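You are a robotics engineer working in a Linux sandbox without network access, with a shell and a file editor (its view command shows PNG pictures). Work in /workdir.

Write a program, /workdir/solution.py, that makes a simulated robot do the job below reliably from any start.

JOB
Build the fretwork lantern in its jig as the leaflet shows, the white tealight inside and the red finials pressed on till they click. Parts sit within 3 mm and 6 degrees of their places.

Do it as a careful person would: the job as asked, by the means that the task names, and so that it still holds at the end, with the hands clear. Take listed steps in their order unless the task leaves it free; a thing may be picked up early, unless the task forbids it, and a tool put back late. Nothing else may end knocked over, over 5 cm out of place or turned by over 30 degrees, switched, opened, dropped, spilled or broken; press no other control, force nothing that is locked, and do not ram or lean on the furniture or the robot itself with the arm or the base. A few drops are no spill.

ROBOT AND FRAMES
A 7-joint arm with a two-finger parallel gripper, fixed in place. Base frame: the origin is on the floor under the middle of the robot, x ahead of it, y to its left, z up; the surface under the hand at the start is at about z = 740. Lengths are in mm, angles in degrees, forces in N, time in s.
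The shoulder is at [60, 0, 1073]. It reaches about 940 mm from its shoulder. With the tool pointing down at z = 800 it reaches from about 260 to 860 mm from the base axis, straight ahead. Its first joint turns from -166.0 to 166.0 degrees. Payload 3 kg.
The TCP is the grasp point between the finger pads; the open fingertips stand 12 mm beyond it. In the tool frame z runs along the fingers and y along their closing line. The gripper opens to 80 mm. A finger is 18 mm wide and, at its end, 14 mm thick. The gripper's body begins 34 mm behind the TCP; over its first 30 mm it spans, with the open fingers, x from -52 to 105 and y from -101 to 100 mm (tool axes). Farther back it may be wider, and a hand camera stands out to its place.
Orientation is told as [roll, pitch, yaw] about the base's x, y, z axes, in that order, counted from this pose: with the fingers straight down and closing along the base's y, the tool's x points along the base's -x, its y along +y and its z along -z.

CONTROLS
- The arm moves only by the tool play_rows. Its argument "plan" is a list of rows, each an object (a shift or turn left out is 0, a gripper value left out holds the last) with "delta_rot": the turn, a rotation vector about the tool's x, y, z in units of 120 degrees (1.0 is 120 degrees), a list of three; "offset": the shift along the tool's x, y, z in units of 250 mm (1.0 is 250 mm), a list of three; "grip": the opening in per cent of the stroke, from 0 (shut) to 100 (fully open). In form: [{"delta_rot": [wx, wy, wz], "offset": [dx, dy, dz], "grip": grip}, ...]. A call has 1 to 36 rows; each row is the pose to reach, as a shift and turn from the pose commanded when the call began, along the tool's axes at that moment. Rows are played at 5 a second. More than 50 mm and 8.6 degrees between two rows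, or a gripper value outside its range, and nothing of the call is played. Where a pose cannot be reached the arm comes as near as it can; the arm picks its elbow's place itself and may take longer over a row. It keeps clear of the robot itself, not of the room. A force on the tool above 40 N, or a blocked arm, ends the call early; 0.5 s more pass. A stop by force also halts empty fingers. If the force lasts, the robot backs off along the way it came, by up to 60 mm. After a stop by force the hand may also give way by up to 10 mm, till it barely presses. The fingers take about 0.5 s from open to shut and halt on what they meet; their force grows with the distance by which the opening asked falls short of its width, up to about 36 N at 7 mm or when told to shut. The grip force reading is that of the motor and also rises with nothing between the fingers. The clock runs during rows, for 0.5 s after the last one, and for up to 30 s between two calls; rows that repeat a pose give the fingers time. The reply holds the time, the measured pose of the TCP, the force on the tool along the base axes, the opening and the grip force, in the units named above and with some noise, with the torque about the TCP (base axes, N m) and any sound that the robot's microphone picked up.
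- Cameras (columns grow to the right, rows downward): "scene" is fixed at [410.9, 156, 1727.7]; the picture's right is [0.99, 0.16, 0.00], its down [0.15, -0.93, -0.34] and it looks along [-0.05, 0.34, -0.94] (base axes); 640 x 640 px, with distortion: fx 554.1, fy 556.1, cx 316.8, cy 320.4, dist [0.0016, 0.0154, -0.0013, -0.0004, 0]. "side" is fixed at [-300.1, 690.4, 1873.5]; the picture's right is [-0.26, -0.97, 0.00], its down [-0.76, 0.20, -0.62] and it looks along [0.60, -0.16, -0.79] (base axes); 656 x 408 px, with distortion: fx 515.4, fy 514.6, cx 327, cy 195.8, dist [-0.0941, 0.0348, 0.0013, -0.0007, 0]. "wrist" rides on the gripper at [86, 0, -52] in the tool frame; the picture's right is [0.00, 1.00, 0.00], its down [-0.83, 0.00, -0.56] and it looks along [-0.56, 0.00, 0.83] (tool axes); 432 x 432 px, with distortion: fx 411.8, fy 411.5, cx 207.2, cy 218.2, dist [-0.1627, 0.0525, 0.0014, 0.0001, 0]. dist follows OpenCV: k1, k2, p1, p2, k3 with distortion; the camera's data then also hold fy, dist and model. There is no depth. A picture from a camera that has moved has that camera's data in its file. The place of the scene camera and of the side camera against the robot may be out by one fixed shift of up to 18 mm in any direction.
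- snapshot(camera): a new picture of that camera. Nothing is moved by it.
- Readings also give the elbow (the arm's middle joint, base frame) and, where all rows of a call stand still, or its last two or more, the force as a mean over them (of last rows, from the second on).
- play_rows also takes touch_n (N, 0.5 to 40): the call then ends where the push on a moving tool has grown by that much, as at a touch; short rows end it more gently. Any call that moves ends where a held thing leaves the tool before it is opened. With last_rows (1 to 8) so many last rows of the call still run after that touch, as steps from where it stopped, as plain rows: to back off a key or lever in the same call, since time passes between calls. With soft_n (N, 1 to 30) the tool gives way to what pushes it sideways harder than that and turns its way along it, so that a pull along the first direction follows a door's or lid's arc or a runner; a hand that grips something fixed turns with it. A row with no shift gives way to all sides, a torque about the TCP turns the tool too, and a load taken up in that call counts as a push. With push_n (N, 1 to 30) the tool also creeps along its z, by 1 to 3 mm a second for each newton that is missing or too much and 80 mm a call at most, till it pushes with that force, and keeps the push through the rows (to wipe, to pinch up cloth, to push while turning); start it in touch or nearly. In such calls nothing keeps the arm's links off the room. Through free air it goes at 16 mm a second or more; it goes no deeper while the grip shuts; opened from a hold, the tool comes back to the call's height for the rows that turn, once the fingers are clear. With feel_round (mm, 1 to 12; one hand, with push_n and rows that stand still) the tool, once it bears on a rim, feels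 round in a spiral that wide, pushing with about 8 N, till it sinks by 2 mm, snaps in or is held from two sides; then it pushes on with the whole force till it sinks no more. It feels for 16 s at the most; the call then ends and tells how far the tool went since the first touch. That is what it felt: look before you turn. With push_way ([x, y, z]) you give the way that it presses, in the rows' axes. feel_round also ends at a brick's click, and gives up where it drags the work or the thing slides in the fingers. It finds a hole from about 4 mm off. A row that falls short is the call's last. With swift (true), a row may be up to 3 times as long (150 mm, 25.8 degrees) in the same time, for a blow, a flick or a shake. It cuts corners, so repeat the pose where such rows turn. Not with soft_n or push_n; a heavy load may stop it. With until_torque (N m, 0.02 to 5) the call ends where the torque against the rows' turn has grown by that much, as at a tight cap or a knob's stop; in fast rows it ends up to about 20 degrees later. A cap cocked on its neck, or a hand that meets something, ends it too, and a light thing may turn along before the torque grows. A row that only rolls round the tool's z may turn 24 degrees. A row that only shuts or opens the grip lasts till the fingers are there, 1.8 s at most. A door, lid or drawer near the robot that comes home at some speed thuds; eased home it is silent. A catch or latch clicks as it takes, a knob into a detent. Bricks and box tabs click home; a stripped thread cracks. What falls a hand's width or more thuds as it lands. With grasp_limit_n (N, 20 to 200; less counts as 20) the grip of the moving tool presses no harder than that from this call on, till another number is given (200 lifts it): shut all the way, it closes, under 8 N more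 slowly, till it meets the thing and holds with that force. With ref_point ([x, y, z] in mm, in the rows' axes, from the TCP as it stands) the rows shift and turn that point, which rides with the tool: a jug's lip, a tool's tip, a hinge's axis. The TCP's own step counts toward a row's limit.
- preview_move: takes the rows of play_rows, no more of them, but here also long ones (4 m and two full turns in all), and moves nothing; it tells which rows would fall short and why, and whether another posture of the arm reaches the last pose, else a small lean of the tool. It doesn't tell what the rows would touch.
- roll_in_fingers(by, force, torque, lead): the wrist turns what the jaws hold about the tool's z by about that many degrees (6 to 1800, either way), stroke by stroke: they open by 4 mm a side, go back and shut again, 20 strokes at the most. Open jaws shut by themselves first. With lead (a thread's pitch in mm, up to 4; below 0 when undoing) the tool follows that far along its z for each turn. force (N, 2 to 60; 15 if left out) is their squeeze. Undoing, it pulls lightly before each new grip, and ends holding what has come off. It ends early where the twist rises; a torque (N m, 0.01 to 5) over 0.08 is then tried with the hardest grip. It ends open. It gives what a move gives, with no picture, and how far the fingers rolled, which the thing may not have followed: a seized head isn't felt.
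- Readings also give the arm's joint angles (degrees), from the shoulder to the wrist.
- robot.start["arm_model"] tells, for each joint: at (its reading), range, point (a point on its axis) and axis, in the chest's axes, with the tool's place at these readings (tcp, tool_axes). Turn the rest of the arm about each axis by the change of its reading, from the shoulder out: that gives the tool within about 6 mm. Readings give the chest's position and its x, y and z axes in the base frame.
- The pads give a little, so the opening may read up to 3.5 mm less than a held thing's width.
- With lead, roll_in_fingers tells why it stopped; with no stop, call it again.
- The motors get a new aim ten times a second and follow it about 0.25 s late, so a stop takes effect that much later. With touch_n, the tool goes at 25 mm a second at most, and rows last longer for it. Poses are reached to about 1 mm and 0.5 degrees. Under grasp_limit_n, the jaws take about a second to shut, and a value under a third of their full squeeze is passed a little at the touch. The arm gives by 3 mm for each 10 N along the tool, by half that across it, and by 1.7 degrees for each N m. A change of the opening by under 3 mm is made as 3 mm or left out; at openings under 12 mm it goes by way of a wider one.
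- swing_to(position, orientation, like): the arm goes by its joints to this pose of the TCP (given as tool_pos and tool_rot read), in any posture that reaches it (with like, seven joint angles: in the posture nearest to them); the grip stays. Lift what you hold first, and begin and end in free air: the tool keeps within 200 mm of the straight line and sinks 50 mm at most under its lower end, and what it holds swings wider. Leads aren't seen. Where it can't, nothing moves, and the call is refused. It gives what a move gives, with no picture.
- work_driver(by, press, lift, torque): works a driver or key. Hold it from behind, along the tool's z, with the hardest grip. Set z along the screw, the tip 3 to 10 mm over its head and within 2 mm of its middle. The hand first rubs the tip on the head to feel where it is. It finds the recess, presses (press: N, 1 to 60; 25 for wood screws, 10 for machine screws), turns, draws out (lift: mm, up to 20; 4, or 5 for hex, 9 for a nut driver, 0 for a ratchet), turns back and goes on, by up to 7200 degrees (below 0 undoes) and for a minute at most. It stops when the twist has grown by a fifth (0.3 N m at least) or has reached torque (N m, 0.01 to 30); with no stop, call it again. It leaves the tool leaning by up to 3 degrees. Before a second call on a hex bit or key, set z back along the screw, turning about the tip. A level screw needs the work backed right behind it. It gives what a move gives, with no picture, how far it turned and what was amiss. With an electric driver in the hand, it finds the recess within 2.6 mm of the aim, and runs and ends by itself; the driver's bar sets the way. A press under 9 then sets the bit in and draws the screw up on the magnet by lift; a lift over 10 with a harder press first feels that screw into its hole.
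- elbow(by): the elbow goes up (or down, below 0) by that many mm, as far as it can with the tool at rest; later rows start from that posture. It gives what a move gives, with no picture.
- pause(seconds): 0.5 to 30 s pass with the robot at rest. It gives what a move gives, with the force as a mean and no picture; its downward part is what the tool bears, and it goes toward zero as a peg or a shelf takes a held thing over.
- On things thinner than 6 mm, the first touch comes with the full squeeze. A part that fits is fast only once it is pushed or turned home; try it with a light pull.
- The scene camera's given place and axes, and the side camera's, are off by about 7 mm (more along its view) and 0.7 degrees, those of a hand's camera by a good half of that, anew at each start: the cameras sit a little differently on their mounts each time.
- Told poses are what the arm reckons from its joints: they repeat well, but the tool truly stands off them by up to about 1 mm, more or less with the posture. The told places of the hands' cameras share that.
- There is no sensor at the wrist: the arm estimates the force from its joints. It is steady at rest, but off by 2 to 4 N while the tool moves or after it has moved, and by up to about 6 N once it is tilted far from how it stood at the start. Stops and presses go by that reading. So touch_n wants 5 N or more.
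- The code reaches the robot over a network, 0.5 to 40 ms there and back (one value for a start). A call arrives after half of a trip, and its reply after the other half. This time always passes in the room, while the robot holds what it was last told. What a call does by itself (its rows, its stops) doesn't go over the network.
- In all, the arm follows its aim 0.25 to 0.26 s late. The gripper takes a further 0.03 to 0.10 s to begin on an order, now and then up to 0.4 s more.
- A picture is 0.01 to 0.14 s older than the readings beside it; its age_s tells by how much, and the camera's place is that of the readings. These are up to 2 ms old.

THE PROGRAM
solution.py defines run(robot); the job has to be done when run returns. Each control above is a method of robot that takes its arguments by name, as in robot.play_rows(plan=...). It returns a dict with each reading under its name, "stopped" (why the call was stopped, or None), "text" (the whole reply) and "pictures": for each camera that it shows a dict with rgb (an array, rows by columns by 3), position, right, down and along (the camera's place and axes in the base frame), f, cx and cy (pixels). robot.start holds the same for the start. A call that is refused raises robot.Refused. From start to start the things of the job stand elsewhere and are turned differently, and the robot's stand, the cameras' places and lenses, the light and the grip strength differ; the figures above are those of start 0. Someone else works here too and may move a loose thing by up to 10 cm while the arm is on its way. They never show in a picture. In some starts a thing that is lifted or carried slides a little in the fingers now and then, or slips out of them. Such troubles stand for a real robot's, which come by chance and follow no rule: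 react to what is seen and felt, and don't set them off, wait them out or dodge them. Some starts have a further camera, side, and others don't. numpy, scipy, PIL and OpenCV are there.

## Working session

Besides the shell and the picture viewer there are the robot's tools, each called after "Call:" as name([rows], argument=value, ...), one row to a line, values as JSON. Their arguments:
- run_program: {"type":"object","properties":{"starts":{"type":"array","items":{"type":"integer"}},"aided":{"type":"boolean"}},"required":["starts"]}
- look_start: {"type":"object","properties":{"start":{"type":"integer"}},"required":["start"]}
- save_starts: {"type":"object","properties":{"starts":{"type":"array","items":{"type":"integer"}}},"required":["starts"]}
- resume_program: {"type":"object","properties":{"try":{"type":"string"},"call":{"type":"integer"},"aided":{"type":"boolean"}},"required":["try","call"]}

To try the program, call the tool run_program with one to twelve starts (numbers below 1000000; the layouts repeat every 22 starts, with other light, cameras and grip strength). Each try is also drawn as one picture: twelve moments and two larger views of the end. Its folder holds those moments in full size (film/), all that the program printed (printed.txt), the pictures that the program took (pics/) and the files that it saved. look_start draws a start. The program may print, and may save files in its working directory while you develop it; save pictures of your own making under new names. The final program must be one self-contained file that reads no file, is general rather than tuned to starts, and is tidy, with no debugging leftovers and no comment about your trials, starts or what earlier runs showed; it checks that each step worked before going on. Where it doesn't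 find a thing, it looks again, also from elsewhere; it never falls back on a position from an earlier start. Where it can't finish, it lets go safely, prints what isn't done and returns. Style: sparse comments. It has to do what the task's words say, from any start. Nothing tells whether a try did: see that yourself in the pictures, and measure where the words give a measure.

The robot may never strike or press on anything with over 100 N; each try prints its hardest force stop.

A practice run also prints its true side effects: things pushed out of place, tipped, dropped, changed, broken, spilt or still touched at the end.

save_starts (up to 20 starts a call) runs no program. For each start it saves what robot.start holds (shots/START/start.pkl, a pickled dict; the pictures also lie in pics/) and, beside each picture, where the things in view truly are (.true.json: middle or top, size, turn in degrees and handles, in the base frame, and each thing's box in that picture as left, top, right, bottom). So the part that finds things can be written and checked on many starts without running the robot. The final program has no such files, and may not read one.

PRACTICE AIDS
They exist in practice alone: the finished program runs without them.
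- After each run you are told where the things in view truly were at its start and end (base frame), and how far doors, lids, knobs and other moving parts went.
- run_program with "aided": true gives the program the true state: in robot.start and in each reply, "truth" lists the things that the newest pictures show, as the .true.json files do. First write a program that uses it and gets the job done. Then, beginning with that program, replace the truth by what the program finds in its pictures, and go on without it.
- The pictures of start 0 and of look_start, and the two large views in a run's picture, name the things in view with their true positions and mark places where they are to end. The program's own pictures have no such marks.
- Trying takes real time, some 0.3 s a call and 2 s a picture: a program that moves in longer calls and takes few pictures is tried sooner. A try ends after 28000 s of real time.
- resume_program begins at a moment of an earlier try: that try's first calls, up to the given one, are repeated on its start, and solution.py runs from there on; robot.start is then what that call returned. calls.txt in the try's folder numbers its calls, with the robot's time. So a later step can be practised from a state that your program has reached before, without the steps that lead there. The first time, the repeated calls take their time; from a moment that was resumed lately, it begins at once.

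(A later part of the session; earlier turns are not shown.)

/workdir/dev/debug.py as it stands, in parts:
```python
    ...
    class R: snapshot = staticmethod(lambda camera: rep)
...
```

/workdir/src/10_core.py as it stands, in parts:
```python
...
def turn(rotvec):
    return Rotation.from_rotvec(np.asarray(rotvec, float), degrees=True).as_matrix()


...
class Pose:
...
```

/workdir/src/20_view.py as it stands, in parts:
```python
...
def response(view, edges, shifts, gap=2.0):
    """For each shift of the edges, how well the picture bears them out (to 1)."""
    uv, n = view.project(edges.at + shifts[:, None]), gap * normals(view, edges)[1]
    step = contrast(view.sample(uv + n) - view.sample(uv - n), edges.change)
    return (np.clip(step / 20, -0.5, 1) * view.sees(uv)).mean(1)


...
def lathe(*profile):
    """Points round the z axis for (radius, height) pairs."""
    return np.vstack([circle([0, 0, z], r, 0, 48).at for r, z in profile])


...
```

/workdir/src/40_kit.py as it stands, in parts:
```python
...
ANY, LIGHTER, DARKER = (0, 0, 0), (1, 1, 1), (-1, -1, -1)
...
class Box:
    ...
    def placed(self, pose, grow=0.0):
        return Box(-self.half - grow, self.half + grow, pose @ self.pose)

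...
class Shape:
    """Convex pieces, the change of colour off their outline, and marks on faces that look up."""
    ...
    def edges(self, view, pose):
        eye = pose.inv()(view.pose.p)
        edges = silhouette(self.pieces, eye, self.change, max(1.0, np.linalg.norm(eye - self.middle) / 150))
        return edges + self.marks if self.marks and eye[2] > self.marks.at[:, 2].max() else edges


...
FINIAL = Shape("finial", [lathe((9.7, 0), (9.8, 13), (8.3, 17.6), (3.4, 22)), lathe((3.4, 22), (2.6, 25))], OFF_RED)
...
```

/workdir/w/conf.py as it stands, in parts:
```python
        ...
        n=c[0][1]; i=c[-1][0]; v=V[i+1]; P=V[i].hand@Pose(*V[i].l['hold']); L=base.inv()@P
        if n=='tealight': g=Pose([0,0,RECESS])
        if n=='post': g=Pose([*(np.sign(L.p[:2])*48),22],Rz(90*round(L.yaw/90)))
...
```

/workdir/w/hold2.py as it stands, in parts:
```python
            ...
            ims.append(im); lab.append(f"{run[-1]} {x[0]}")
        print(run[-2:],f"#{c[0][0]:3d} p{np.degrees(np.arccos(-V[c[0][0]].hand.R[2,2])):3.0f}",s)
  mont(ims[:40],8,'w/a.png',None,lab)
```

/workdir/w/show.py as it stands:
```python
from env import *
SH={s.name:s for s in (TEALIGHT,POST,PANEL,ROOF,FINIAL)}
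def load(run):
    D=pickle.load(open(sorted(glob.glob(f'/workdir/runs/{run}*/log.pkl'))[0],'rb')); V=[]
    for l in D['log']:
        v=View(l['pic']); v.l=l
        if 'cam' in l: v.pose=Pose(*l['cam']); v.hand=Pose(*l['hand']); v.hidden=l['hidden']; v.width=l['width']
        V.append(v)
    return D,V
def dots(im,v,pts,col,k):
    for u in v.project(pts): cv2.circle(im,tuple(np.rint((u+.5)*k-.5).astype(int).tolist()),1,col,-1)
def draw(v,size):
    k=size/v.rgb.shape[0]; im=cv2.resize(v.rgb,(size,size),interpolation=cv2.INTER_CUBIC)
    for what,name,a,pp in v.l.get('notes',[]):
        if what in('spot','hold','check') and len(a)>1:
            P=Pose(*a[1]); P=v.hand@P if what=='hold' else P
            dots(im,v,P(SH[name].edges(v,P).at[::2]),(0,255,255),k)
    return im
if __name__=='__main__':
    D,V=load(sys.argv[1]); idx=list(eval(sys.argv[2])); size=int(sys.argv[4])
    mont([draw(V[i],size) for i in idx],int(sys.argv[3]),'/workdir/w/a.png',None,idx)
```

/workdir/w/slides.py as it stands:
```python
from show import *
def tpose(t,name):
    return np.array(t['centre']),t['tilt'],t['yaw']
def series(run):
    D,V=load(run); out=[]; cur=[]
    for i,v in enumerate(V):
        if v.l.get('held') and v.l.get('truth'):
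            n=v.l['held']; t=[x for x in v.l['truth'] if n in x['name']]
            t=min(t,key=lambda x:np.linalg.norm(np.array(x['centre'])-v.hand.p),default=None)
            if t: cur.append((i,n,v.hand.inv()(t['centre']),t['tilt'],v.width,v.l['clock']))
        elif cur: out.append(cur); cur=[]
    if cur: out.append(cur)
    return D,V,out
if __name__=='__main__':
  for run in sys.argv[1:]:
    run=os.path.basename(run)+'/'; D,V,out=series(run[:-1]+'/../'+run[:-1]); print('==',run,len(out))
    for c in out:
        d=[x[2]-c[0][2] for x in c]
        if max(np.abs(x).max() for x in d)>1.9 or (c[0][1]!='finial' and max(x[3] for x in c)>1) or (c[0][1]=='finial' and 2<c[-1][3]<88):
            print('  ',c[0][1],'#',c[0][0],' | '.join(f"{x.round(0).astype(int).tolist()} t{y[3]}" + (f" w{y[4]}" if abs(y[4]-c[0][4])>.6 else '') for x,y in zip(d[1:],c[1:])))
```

View /workdir/w/a.png

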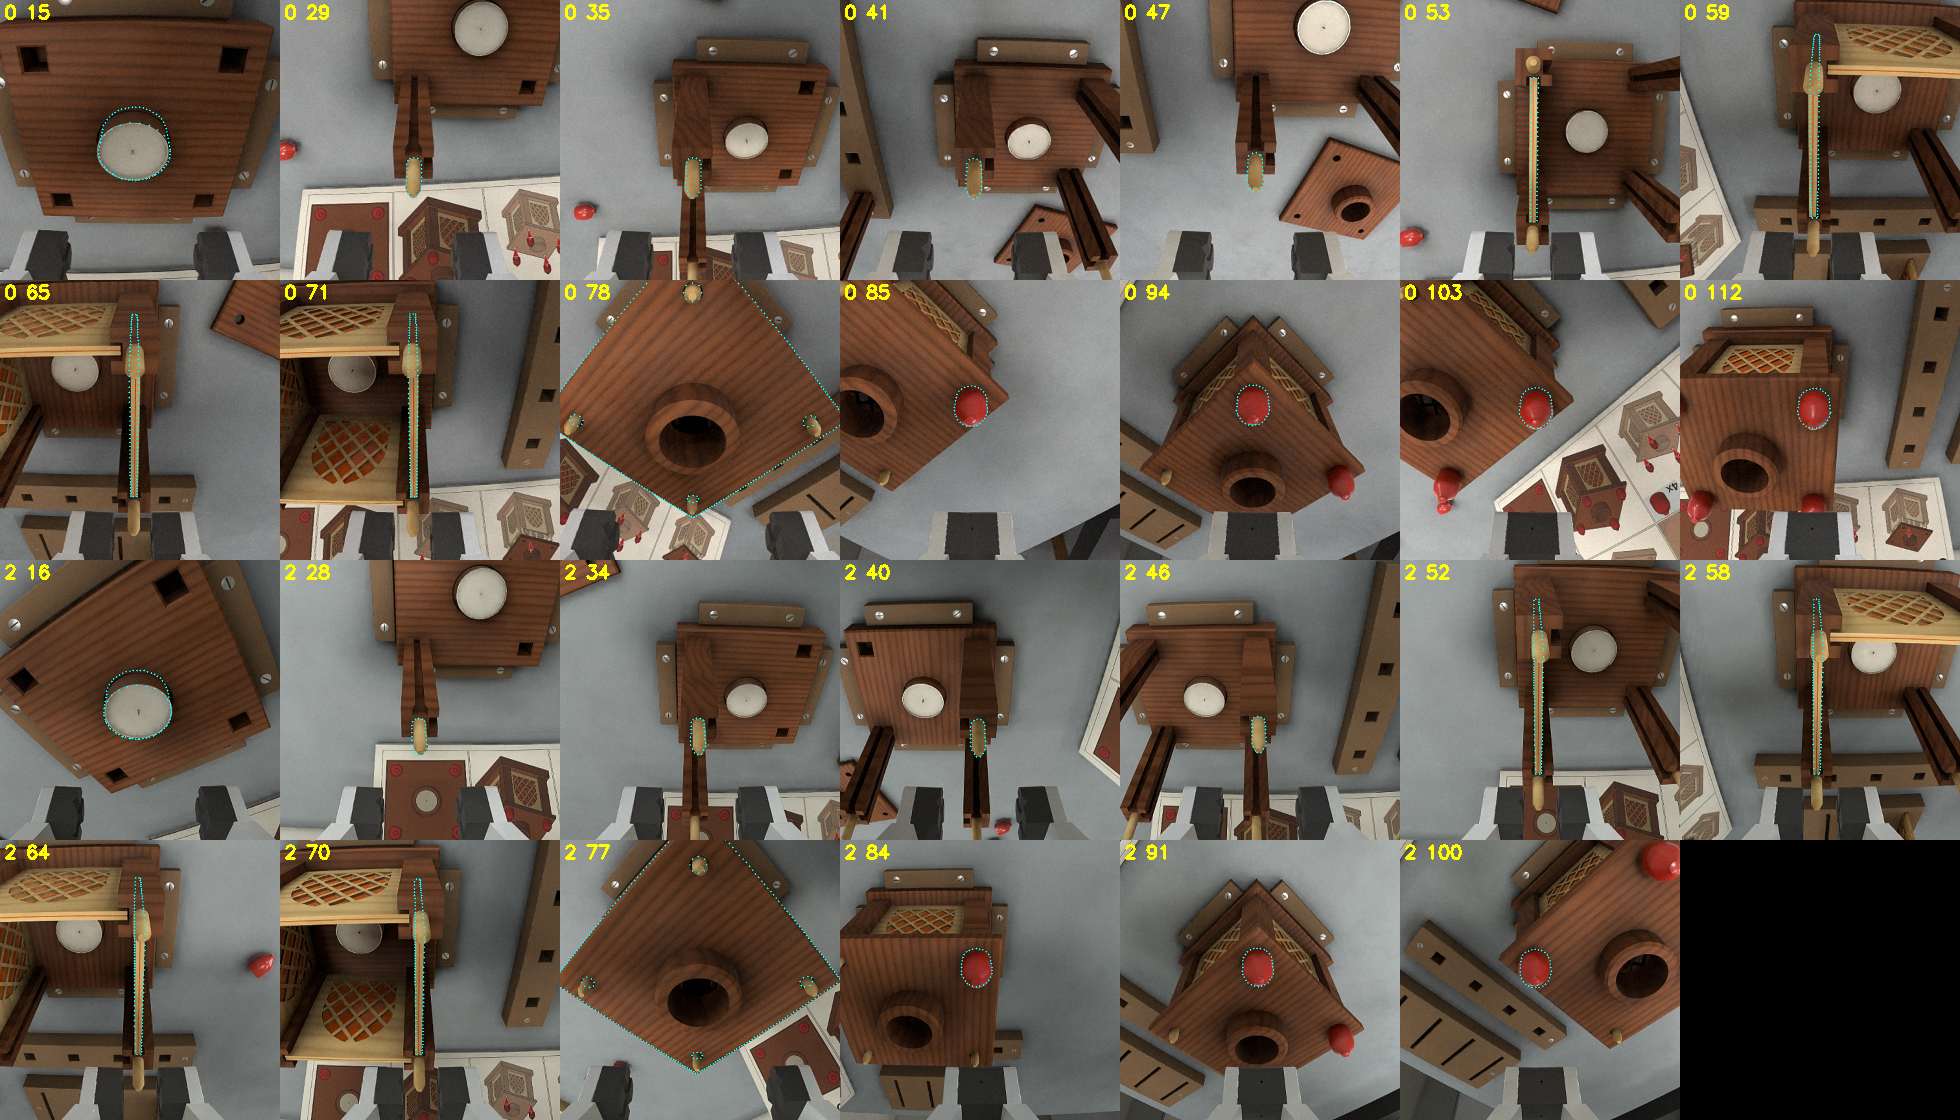

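```bash
cd /workdir && grep -h -E "lowered|press" runs/014_start[0268]/notes.txt | cut -c1-150 | awk '{$1="";$2="";print}' | sort | head -70
cat > w/hold3.py <<'E'
from slides import *
RIM=Shape('rim',[lathe((19.1,16.9),(19.1,17))],DARKER)
def scan(view,shape,hold,gap):
    slides=np.arange(-4,16,0.3)
    sh=(slides[:,None,None]*Z+np.array([-.4,0,.4])[:,None]*Y).reshape(-1,3); tilts=(0,-12,12,-20,20) if shape is FINIAL else (0,)
    out=[]
    for tilt in tilts:
        pose=view.hand@Pose(R=turn(tilt*Y))@hold
        out.append(response(view,shape.edges(view,pose).placed(pose),sh@view.hand.R.T,gap).reshape(-1,3).max(1))
    out=np.array(out); b=out[0].argmax()
    return f"e{slides[b]:4.1f} {out[0,b]:.2f}/{out[0][np.abs(slides-slides[b])>2].max():.2f}"+(f" tip {out[1:].max()/out[0,b]:.2f}" if shape is FINIAL else '')
for name,shape,gap in (('tealight',RIM,1),('finial',FINIAL,1.5)):
  for run in sys.argv[1:]:
    D,V,S=series(os.path.basename(run))
    for c in S:
        if c[0][1]!=name or len(c)<3: continue
        s=''
        for x in c[1:3]:
            v=V[x[0]]; v.hidden=v.hidden*0; hold=Pose(*v.l['hold'])
            s+=f" | t{(x[2]-c[0][2])[2]:3.0f} {x[3]:3d} "+scan(v,shape,hold,gap)
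        print(name,run[-2:],f"#{c[0][0]:3d}",s)
E
python3 w/hold3.py runs/014_*
```

```text
  lowered finial [ 0.03 0.09 -1.42] z 887.3 F [-0.4 -0.5 -0.2]
  lowered finial [ 0.21 -0.51 5.68] z 895.1 F [ 2.6 -2.9 1.8] STOP
  lowered finial [ 0.28 0.51 -1.05] z 887.5 F [ 1.3 -0.1 2.4]
  lowered finial [ 0.5 -0.04 -0.97] z 887.4 F [ 0.1 -0.8 2.4]
  lowered finial [ 0.56 -0.19 -1.1 ] z 887.7 F [ 1.4 -0.4 1.3]
  lowered finial [-0.06 -0.23 -1.78] z 886.1 F [-1.7 -2.2 1.8]
  lowered finial [-0.07 0.02 -1.07] z 887.9 F [ 1.2 -1.3 2.1]
  lowered finial [-0.46 0.1 -0.83] z 887.9 F [ 1.1 -0.9 -0.6]
  lowered panel [ 0.04 0.23 12.45] z 868.8 F [-0.3 -0.8 2.1] STOP
  lowered panel [ 0.06 -0.1 0.13] z 855.5 F [ 0.3 -0.2 3.6]
  lowered panel [ 0.11 0.49 -1.75] z 866.5 F [-0.5 -2.1 0.7]
  lowered panel [ 0.36 -0.13 1.05] z 855.6 F [ 0.7 -0.7 5.7]
  lowered panel [ 0.38 0.53 11.26] z 866.5 F [-1.5 2.2 0.9] STOP
  lowered panel [ 0.39 -0.03 0.07] z 855.4 F [-2.1 -1.4 4.8]
  lowered panel [ 0.43 -0.39 -0.14] z 856.3 F [ 0. -0.5 5. ]
  lowered panel [ 0.51 1.04 -0.08] z 856.0 F [0.5 0. 4.8]
  lowered panel [-0.31 -0.46 0.32] z 855.6 F [0.1 0.4 4.1]
  lowered panel [-0.47 -0.5 0.17] z 855.0 F [-2. 0.1 3.1]
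  lowered panel [0.03 0.14 0.2 ] z 856.3 F [1.7 0.8 6.1]
  lowered panel [0.36 0.65 0.15] z 855.2 F [-0.1 -0.9 4.3]
  lowered post [ 0.07 -0.01 0.01] z 855.7 F [-0.4 -2. 4.4]
  lowered post [ 0.29 -0.05 0.29] z 855.6 F [-1. 1. 2.2]
  lowered post [ 0.29 -0.34 -0.02] z 855.4 F [-2.6 -1.1 3.5]
  lowered post [ 0.37 0.45 -0.5 ] z 855.4 F [-1.4 -0.4 5.7]
  lowered post [ 0.52 -0.41 0.06] z 856.0 F [-1.2 -0.6 6.3]
  lowered post [ 0.65 -0.16 -0. ] z 856.2 F [-0.9 0.9 0.2] STOP
  lowered post [ 1.26 -0.31 0.28] z 856.3 F [0.1 0. 1.3] STOP
  lowered post [-0. -0.23 0.23] z 855.4 F [-1.5 1. 3.3]
  lowered post [-0.03 0.1 0.34] z 856.6 F [ 0. -1.6 6.7]
  lowered post [-0.06 0.05 -0.04] z 856.4 F [-0.4 -1.5 4.8]
  lowered post [-0.1 0.47 0.05] z 855.1 F [-1.9 -1.2 4. ]
  lowered post [-0.13 -0.2 0.25] z 855.9 F [1. 1.4 1.6]
  lowered post [-0.17 -0.68 0.31] z 855.9 F [ 0.1 -1. 4.4]
  lowered post [0.18 0.16 0.08] z 856.6 F [-0.4 -1.5 3.8] STOP
  lowered post [0.22 0.12 0.16] z 854.8 F [-1.1 -1.4 4.9]
  lowered post [0.33 0.04 0.42] z 856.7 F [ 0.1 -2. 6.5]
  lowered roof [ 0.44 -0.1 0.02] z 886.7 F [0.2 0.2 4.6]
  lowered roof [-0.19 0.38 -0.13] z 885.8 F [ 0.3 -1.3 2.3]
  lowered tealight [ 0.1 0.04 -0.64] z 774.1 F [-0.7 -0.3 6.5]
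  lowered tealight [-0.01 -0.6 -1.05] z 773.7 F [ 0.6 -1.4 1.7]
  lowered tealight [-0.36 -0.15 -1.64] z 776.7 F [-2.7 1.2 1.9]
  lowered tealight [0.63 0.05 2.89] z 779.1 F [ 0.3 -0.2 3.5] STOP
  press finial snap [ 1.15 -0.3 0.45] z 909.6 F [ 0.7 -0.9 3.6] STOP
  press finial snap [ 1.28 -0.96 0.33] z 909.4 F [-0.8 -1. 3.5] STOP
  press finial snap [0.11 1.23 0.36] z 908.7 F [-0.3 -1.9 3. ] STOP
  press finial snap [0.25 0.38 0.19] z 908.5 F [-0.1 -1.5 1.7] STOP
  press finial snap [0.35 0.88 0.46] z 908.8 F [ 0.4 -2. 3.1] STOP
  press finial snap [0.36 0. 0.29] z 909.4 F [ 0.2 -0.9 3. ] STOP
  press finial snap [0.69 1.81 0.49] z 908.8 F [ 0.5 -0.5 3.7] STOP
tealight t0 # 11  | t  1   0 e-0.1 0.33/0.27 | t  0   0 e-0.1 0.58/0.55
tealight t2 # 12  | t  1   0 e 3.8 0.45/0.35 | t -0   0 e 0.2 0.67/0.51
tealight t3 # 12  | t  1   0 e 3.8 0.26/0.20 | t  1   0 e 0.2 0.32/0.29
tealight t5 # 12  | t  1   0 e 3.2 0.48/0.45 | t  0   0 e-0.4 0.77/0.53
tealight t6 # 15  | t  0   0 e-0.1 0.38/0.25 | t  5   2 e 5.3 0.63/0.29
tealight t7 # 12  | t  1   1 e 3.8 0.44/0.35 | t  0   0 e 0.2 0.78/0.52
tealight t8 # 12  | t  1   0 e-0.1 0.57/0.29 | t  0   1 e-1.0 0.46/0.27
tealight t9 # 12  | t  0   0 e-0.1 0.67/0.39 | t  5   0 e 4.4 0.98/0.38
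finial t0 # 81  | t  0  90 e 0.2 0.44/0.23 tip 0.98 | t  0   0 e-0.1 0.35/0.14 tip 0.95
finial t0 # 90  | t  1  90 e 0.8 0.51/0.29 tip 1.02 | t -0   1 e 0.5 0.36/0.12 tip 0.94
finial t0 # 99  | t  0  90 e-0.1 0.42/0.18 tip 0.94 | t  0   0 e-0.1 0.32/0.10 tip 0.89
finial t0 #108  | t  0  90 e 0.8 0.54/0.31 tip 1.00 | t -0   0 e 0.8 0.33/0.17 tip 1.00
finial t2 # 80  | t  1  90 e 0.5 0.50/0.19 tip 0.92 | t  1   0 e 0.2 0.50/0.24 tip 0.99
finial t2 # 87  | t  0  90 e 0.2 0.71/0.30 tip 0.93 | t  0   0 e 0.2 0.53/0.17 tip 0.88
finial t2 # 96  | t -1  90 e 0.2 0.56/0.35 tip 0.95 | t -0   0 e 0.2 0.40/0.24 tip 0.96
finial t2 #105  | t  1 105 e-0.7 0.47/0.23 tip 0.95 | t -0  15 e-1.0 0.37/0.16 tip 1.06
finial t3 # 80  | t  1  90 e 0.2 0.34/0.18 tip 1.00 | t  1   0 e 0.2 0.33/0.12 tip 0.95
finial t3 # 87  | t  0  90 e 0.5 0.66/0.32 tip 0.97 | t  0   0 e 0.2 0.50/0.17 tip 0.98
finial t3 # 96  | t  0  90 e 0.5 0.32/0.17 tip 0.95 | t  0   0 e 0.2 0.31/0.20 tip 0.92
finial t3 #105  | t  1  90 e 0.2 0.34/0.19 tip 1.01 | t  0   0 e 0.2 0.23/0.12 tip 1.10
finial t5 # 84  | t -0  89 e-0.7 0.67/0.28 tip 0.84 | t -0   1 e-0.7 0.60/0.21 tip 0.84
finial t5 # 91  | t -0  90 e 0.2 0.60/0.23 tip 0.96 | t -0   0 e-0.1 0.49/0.15 tip 0.89
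finial t5 # 99  | t -1  90 e 0.2 0.51/0.34 tip 0.98 | t -1   0 e-0.4 0.35/0.29 tip 0.91
finial t5 #108  | t  1  90 e 0.8 0.68/0.29 tip 1.00 | t  1   0 e 0.5 0.44/0.19 tip 0.95
```

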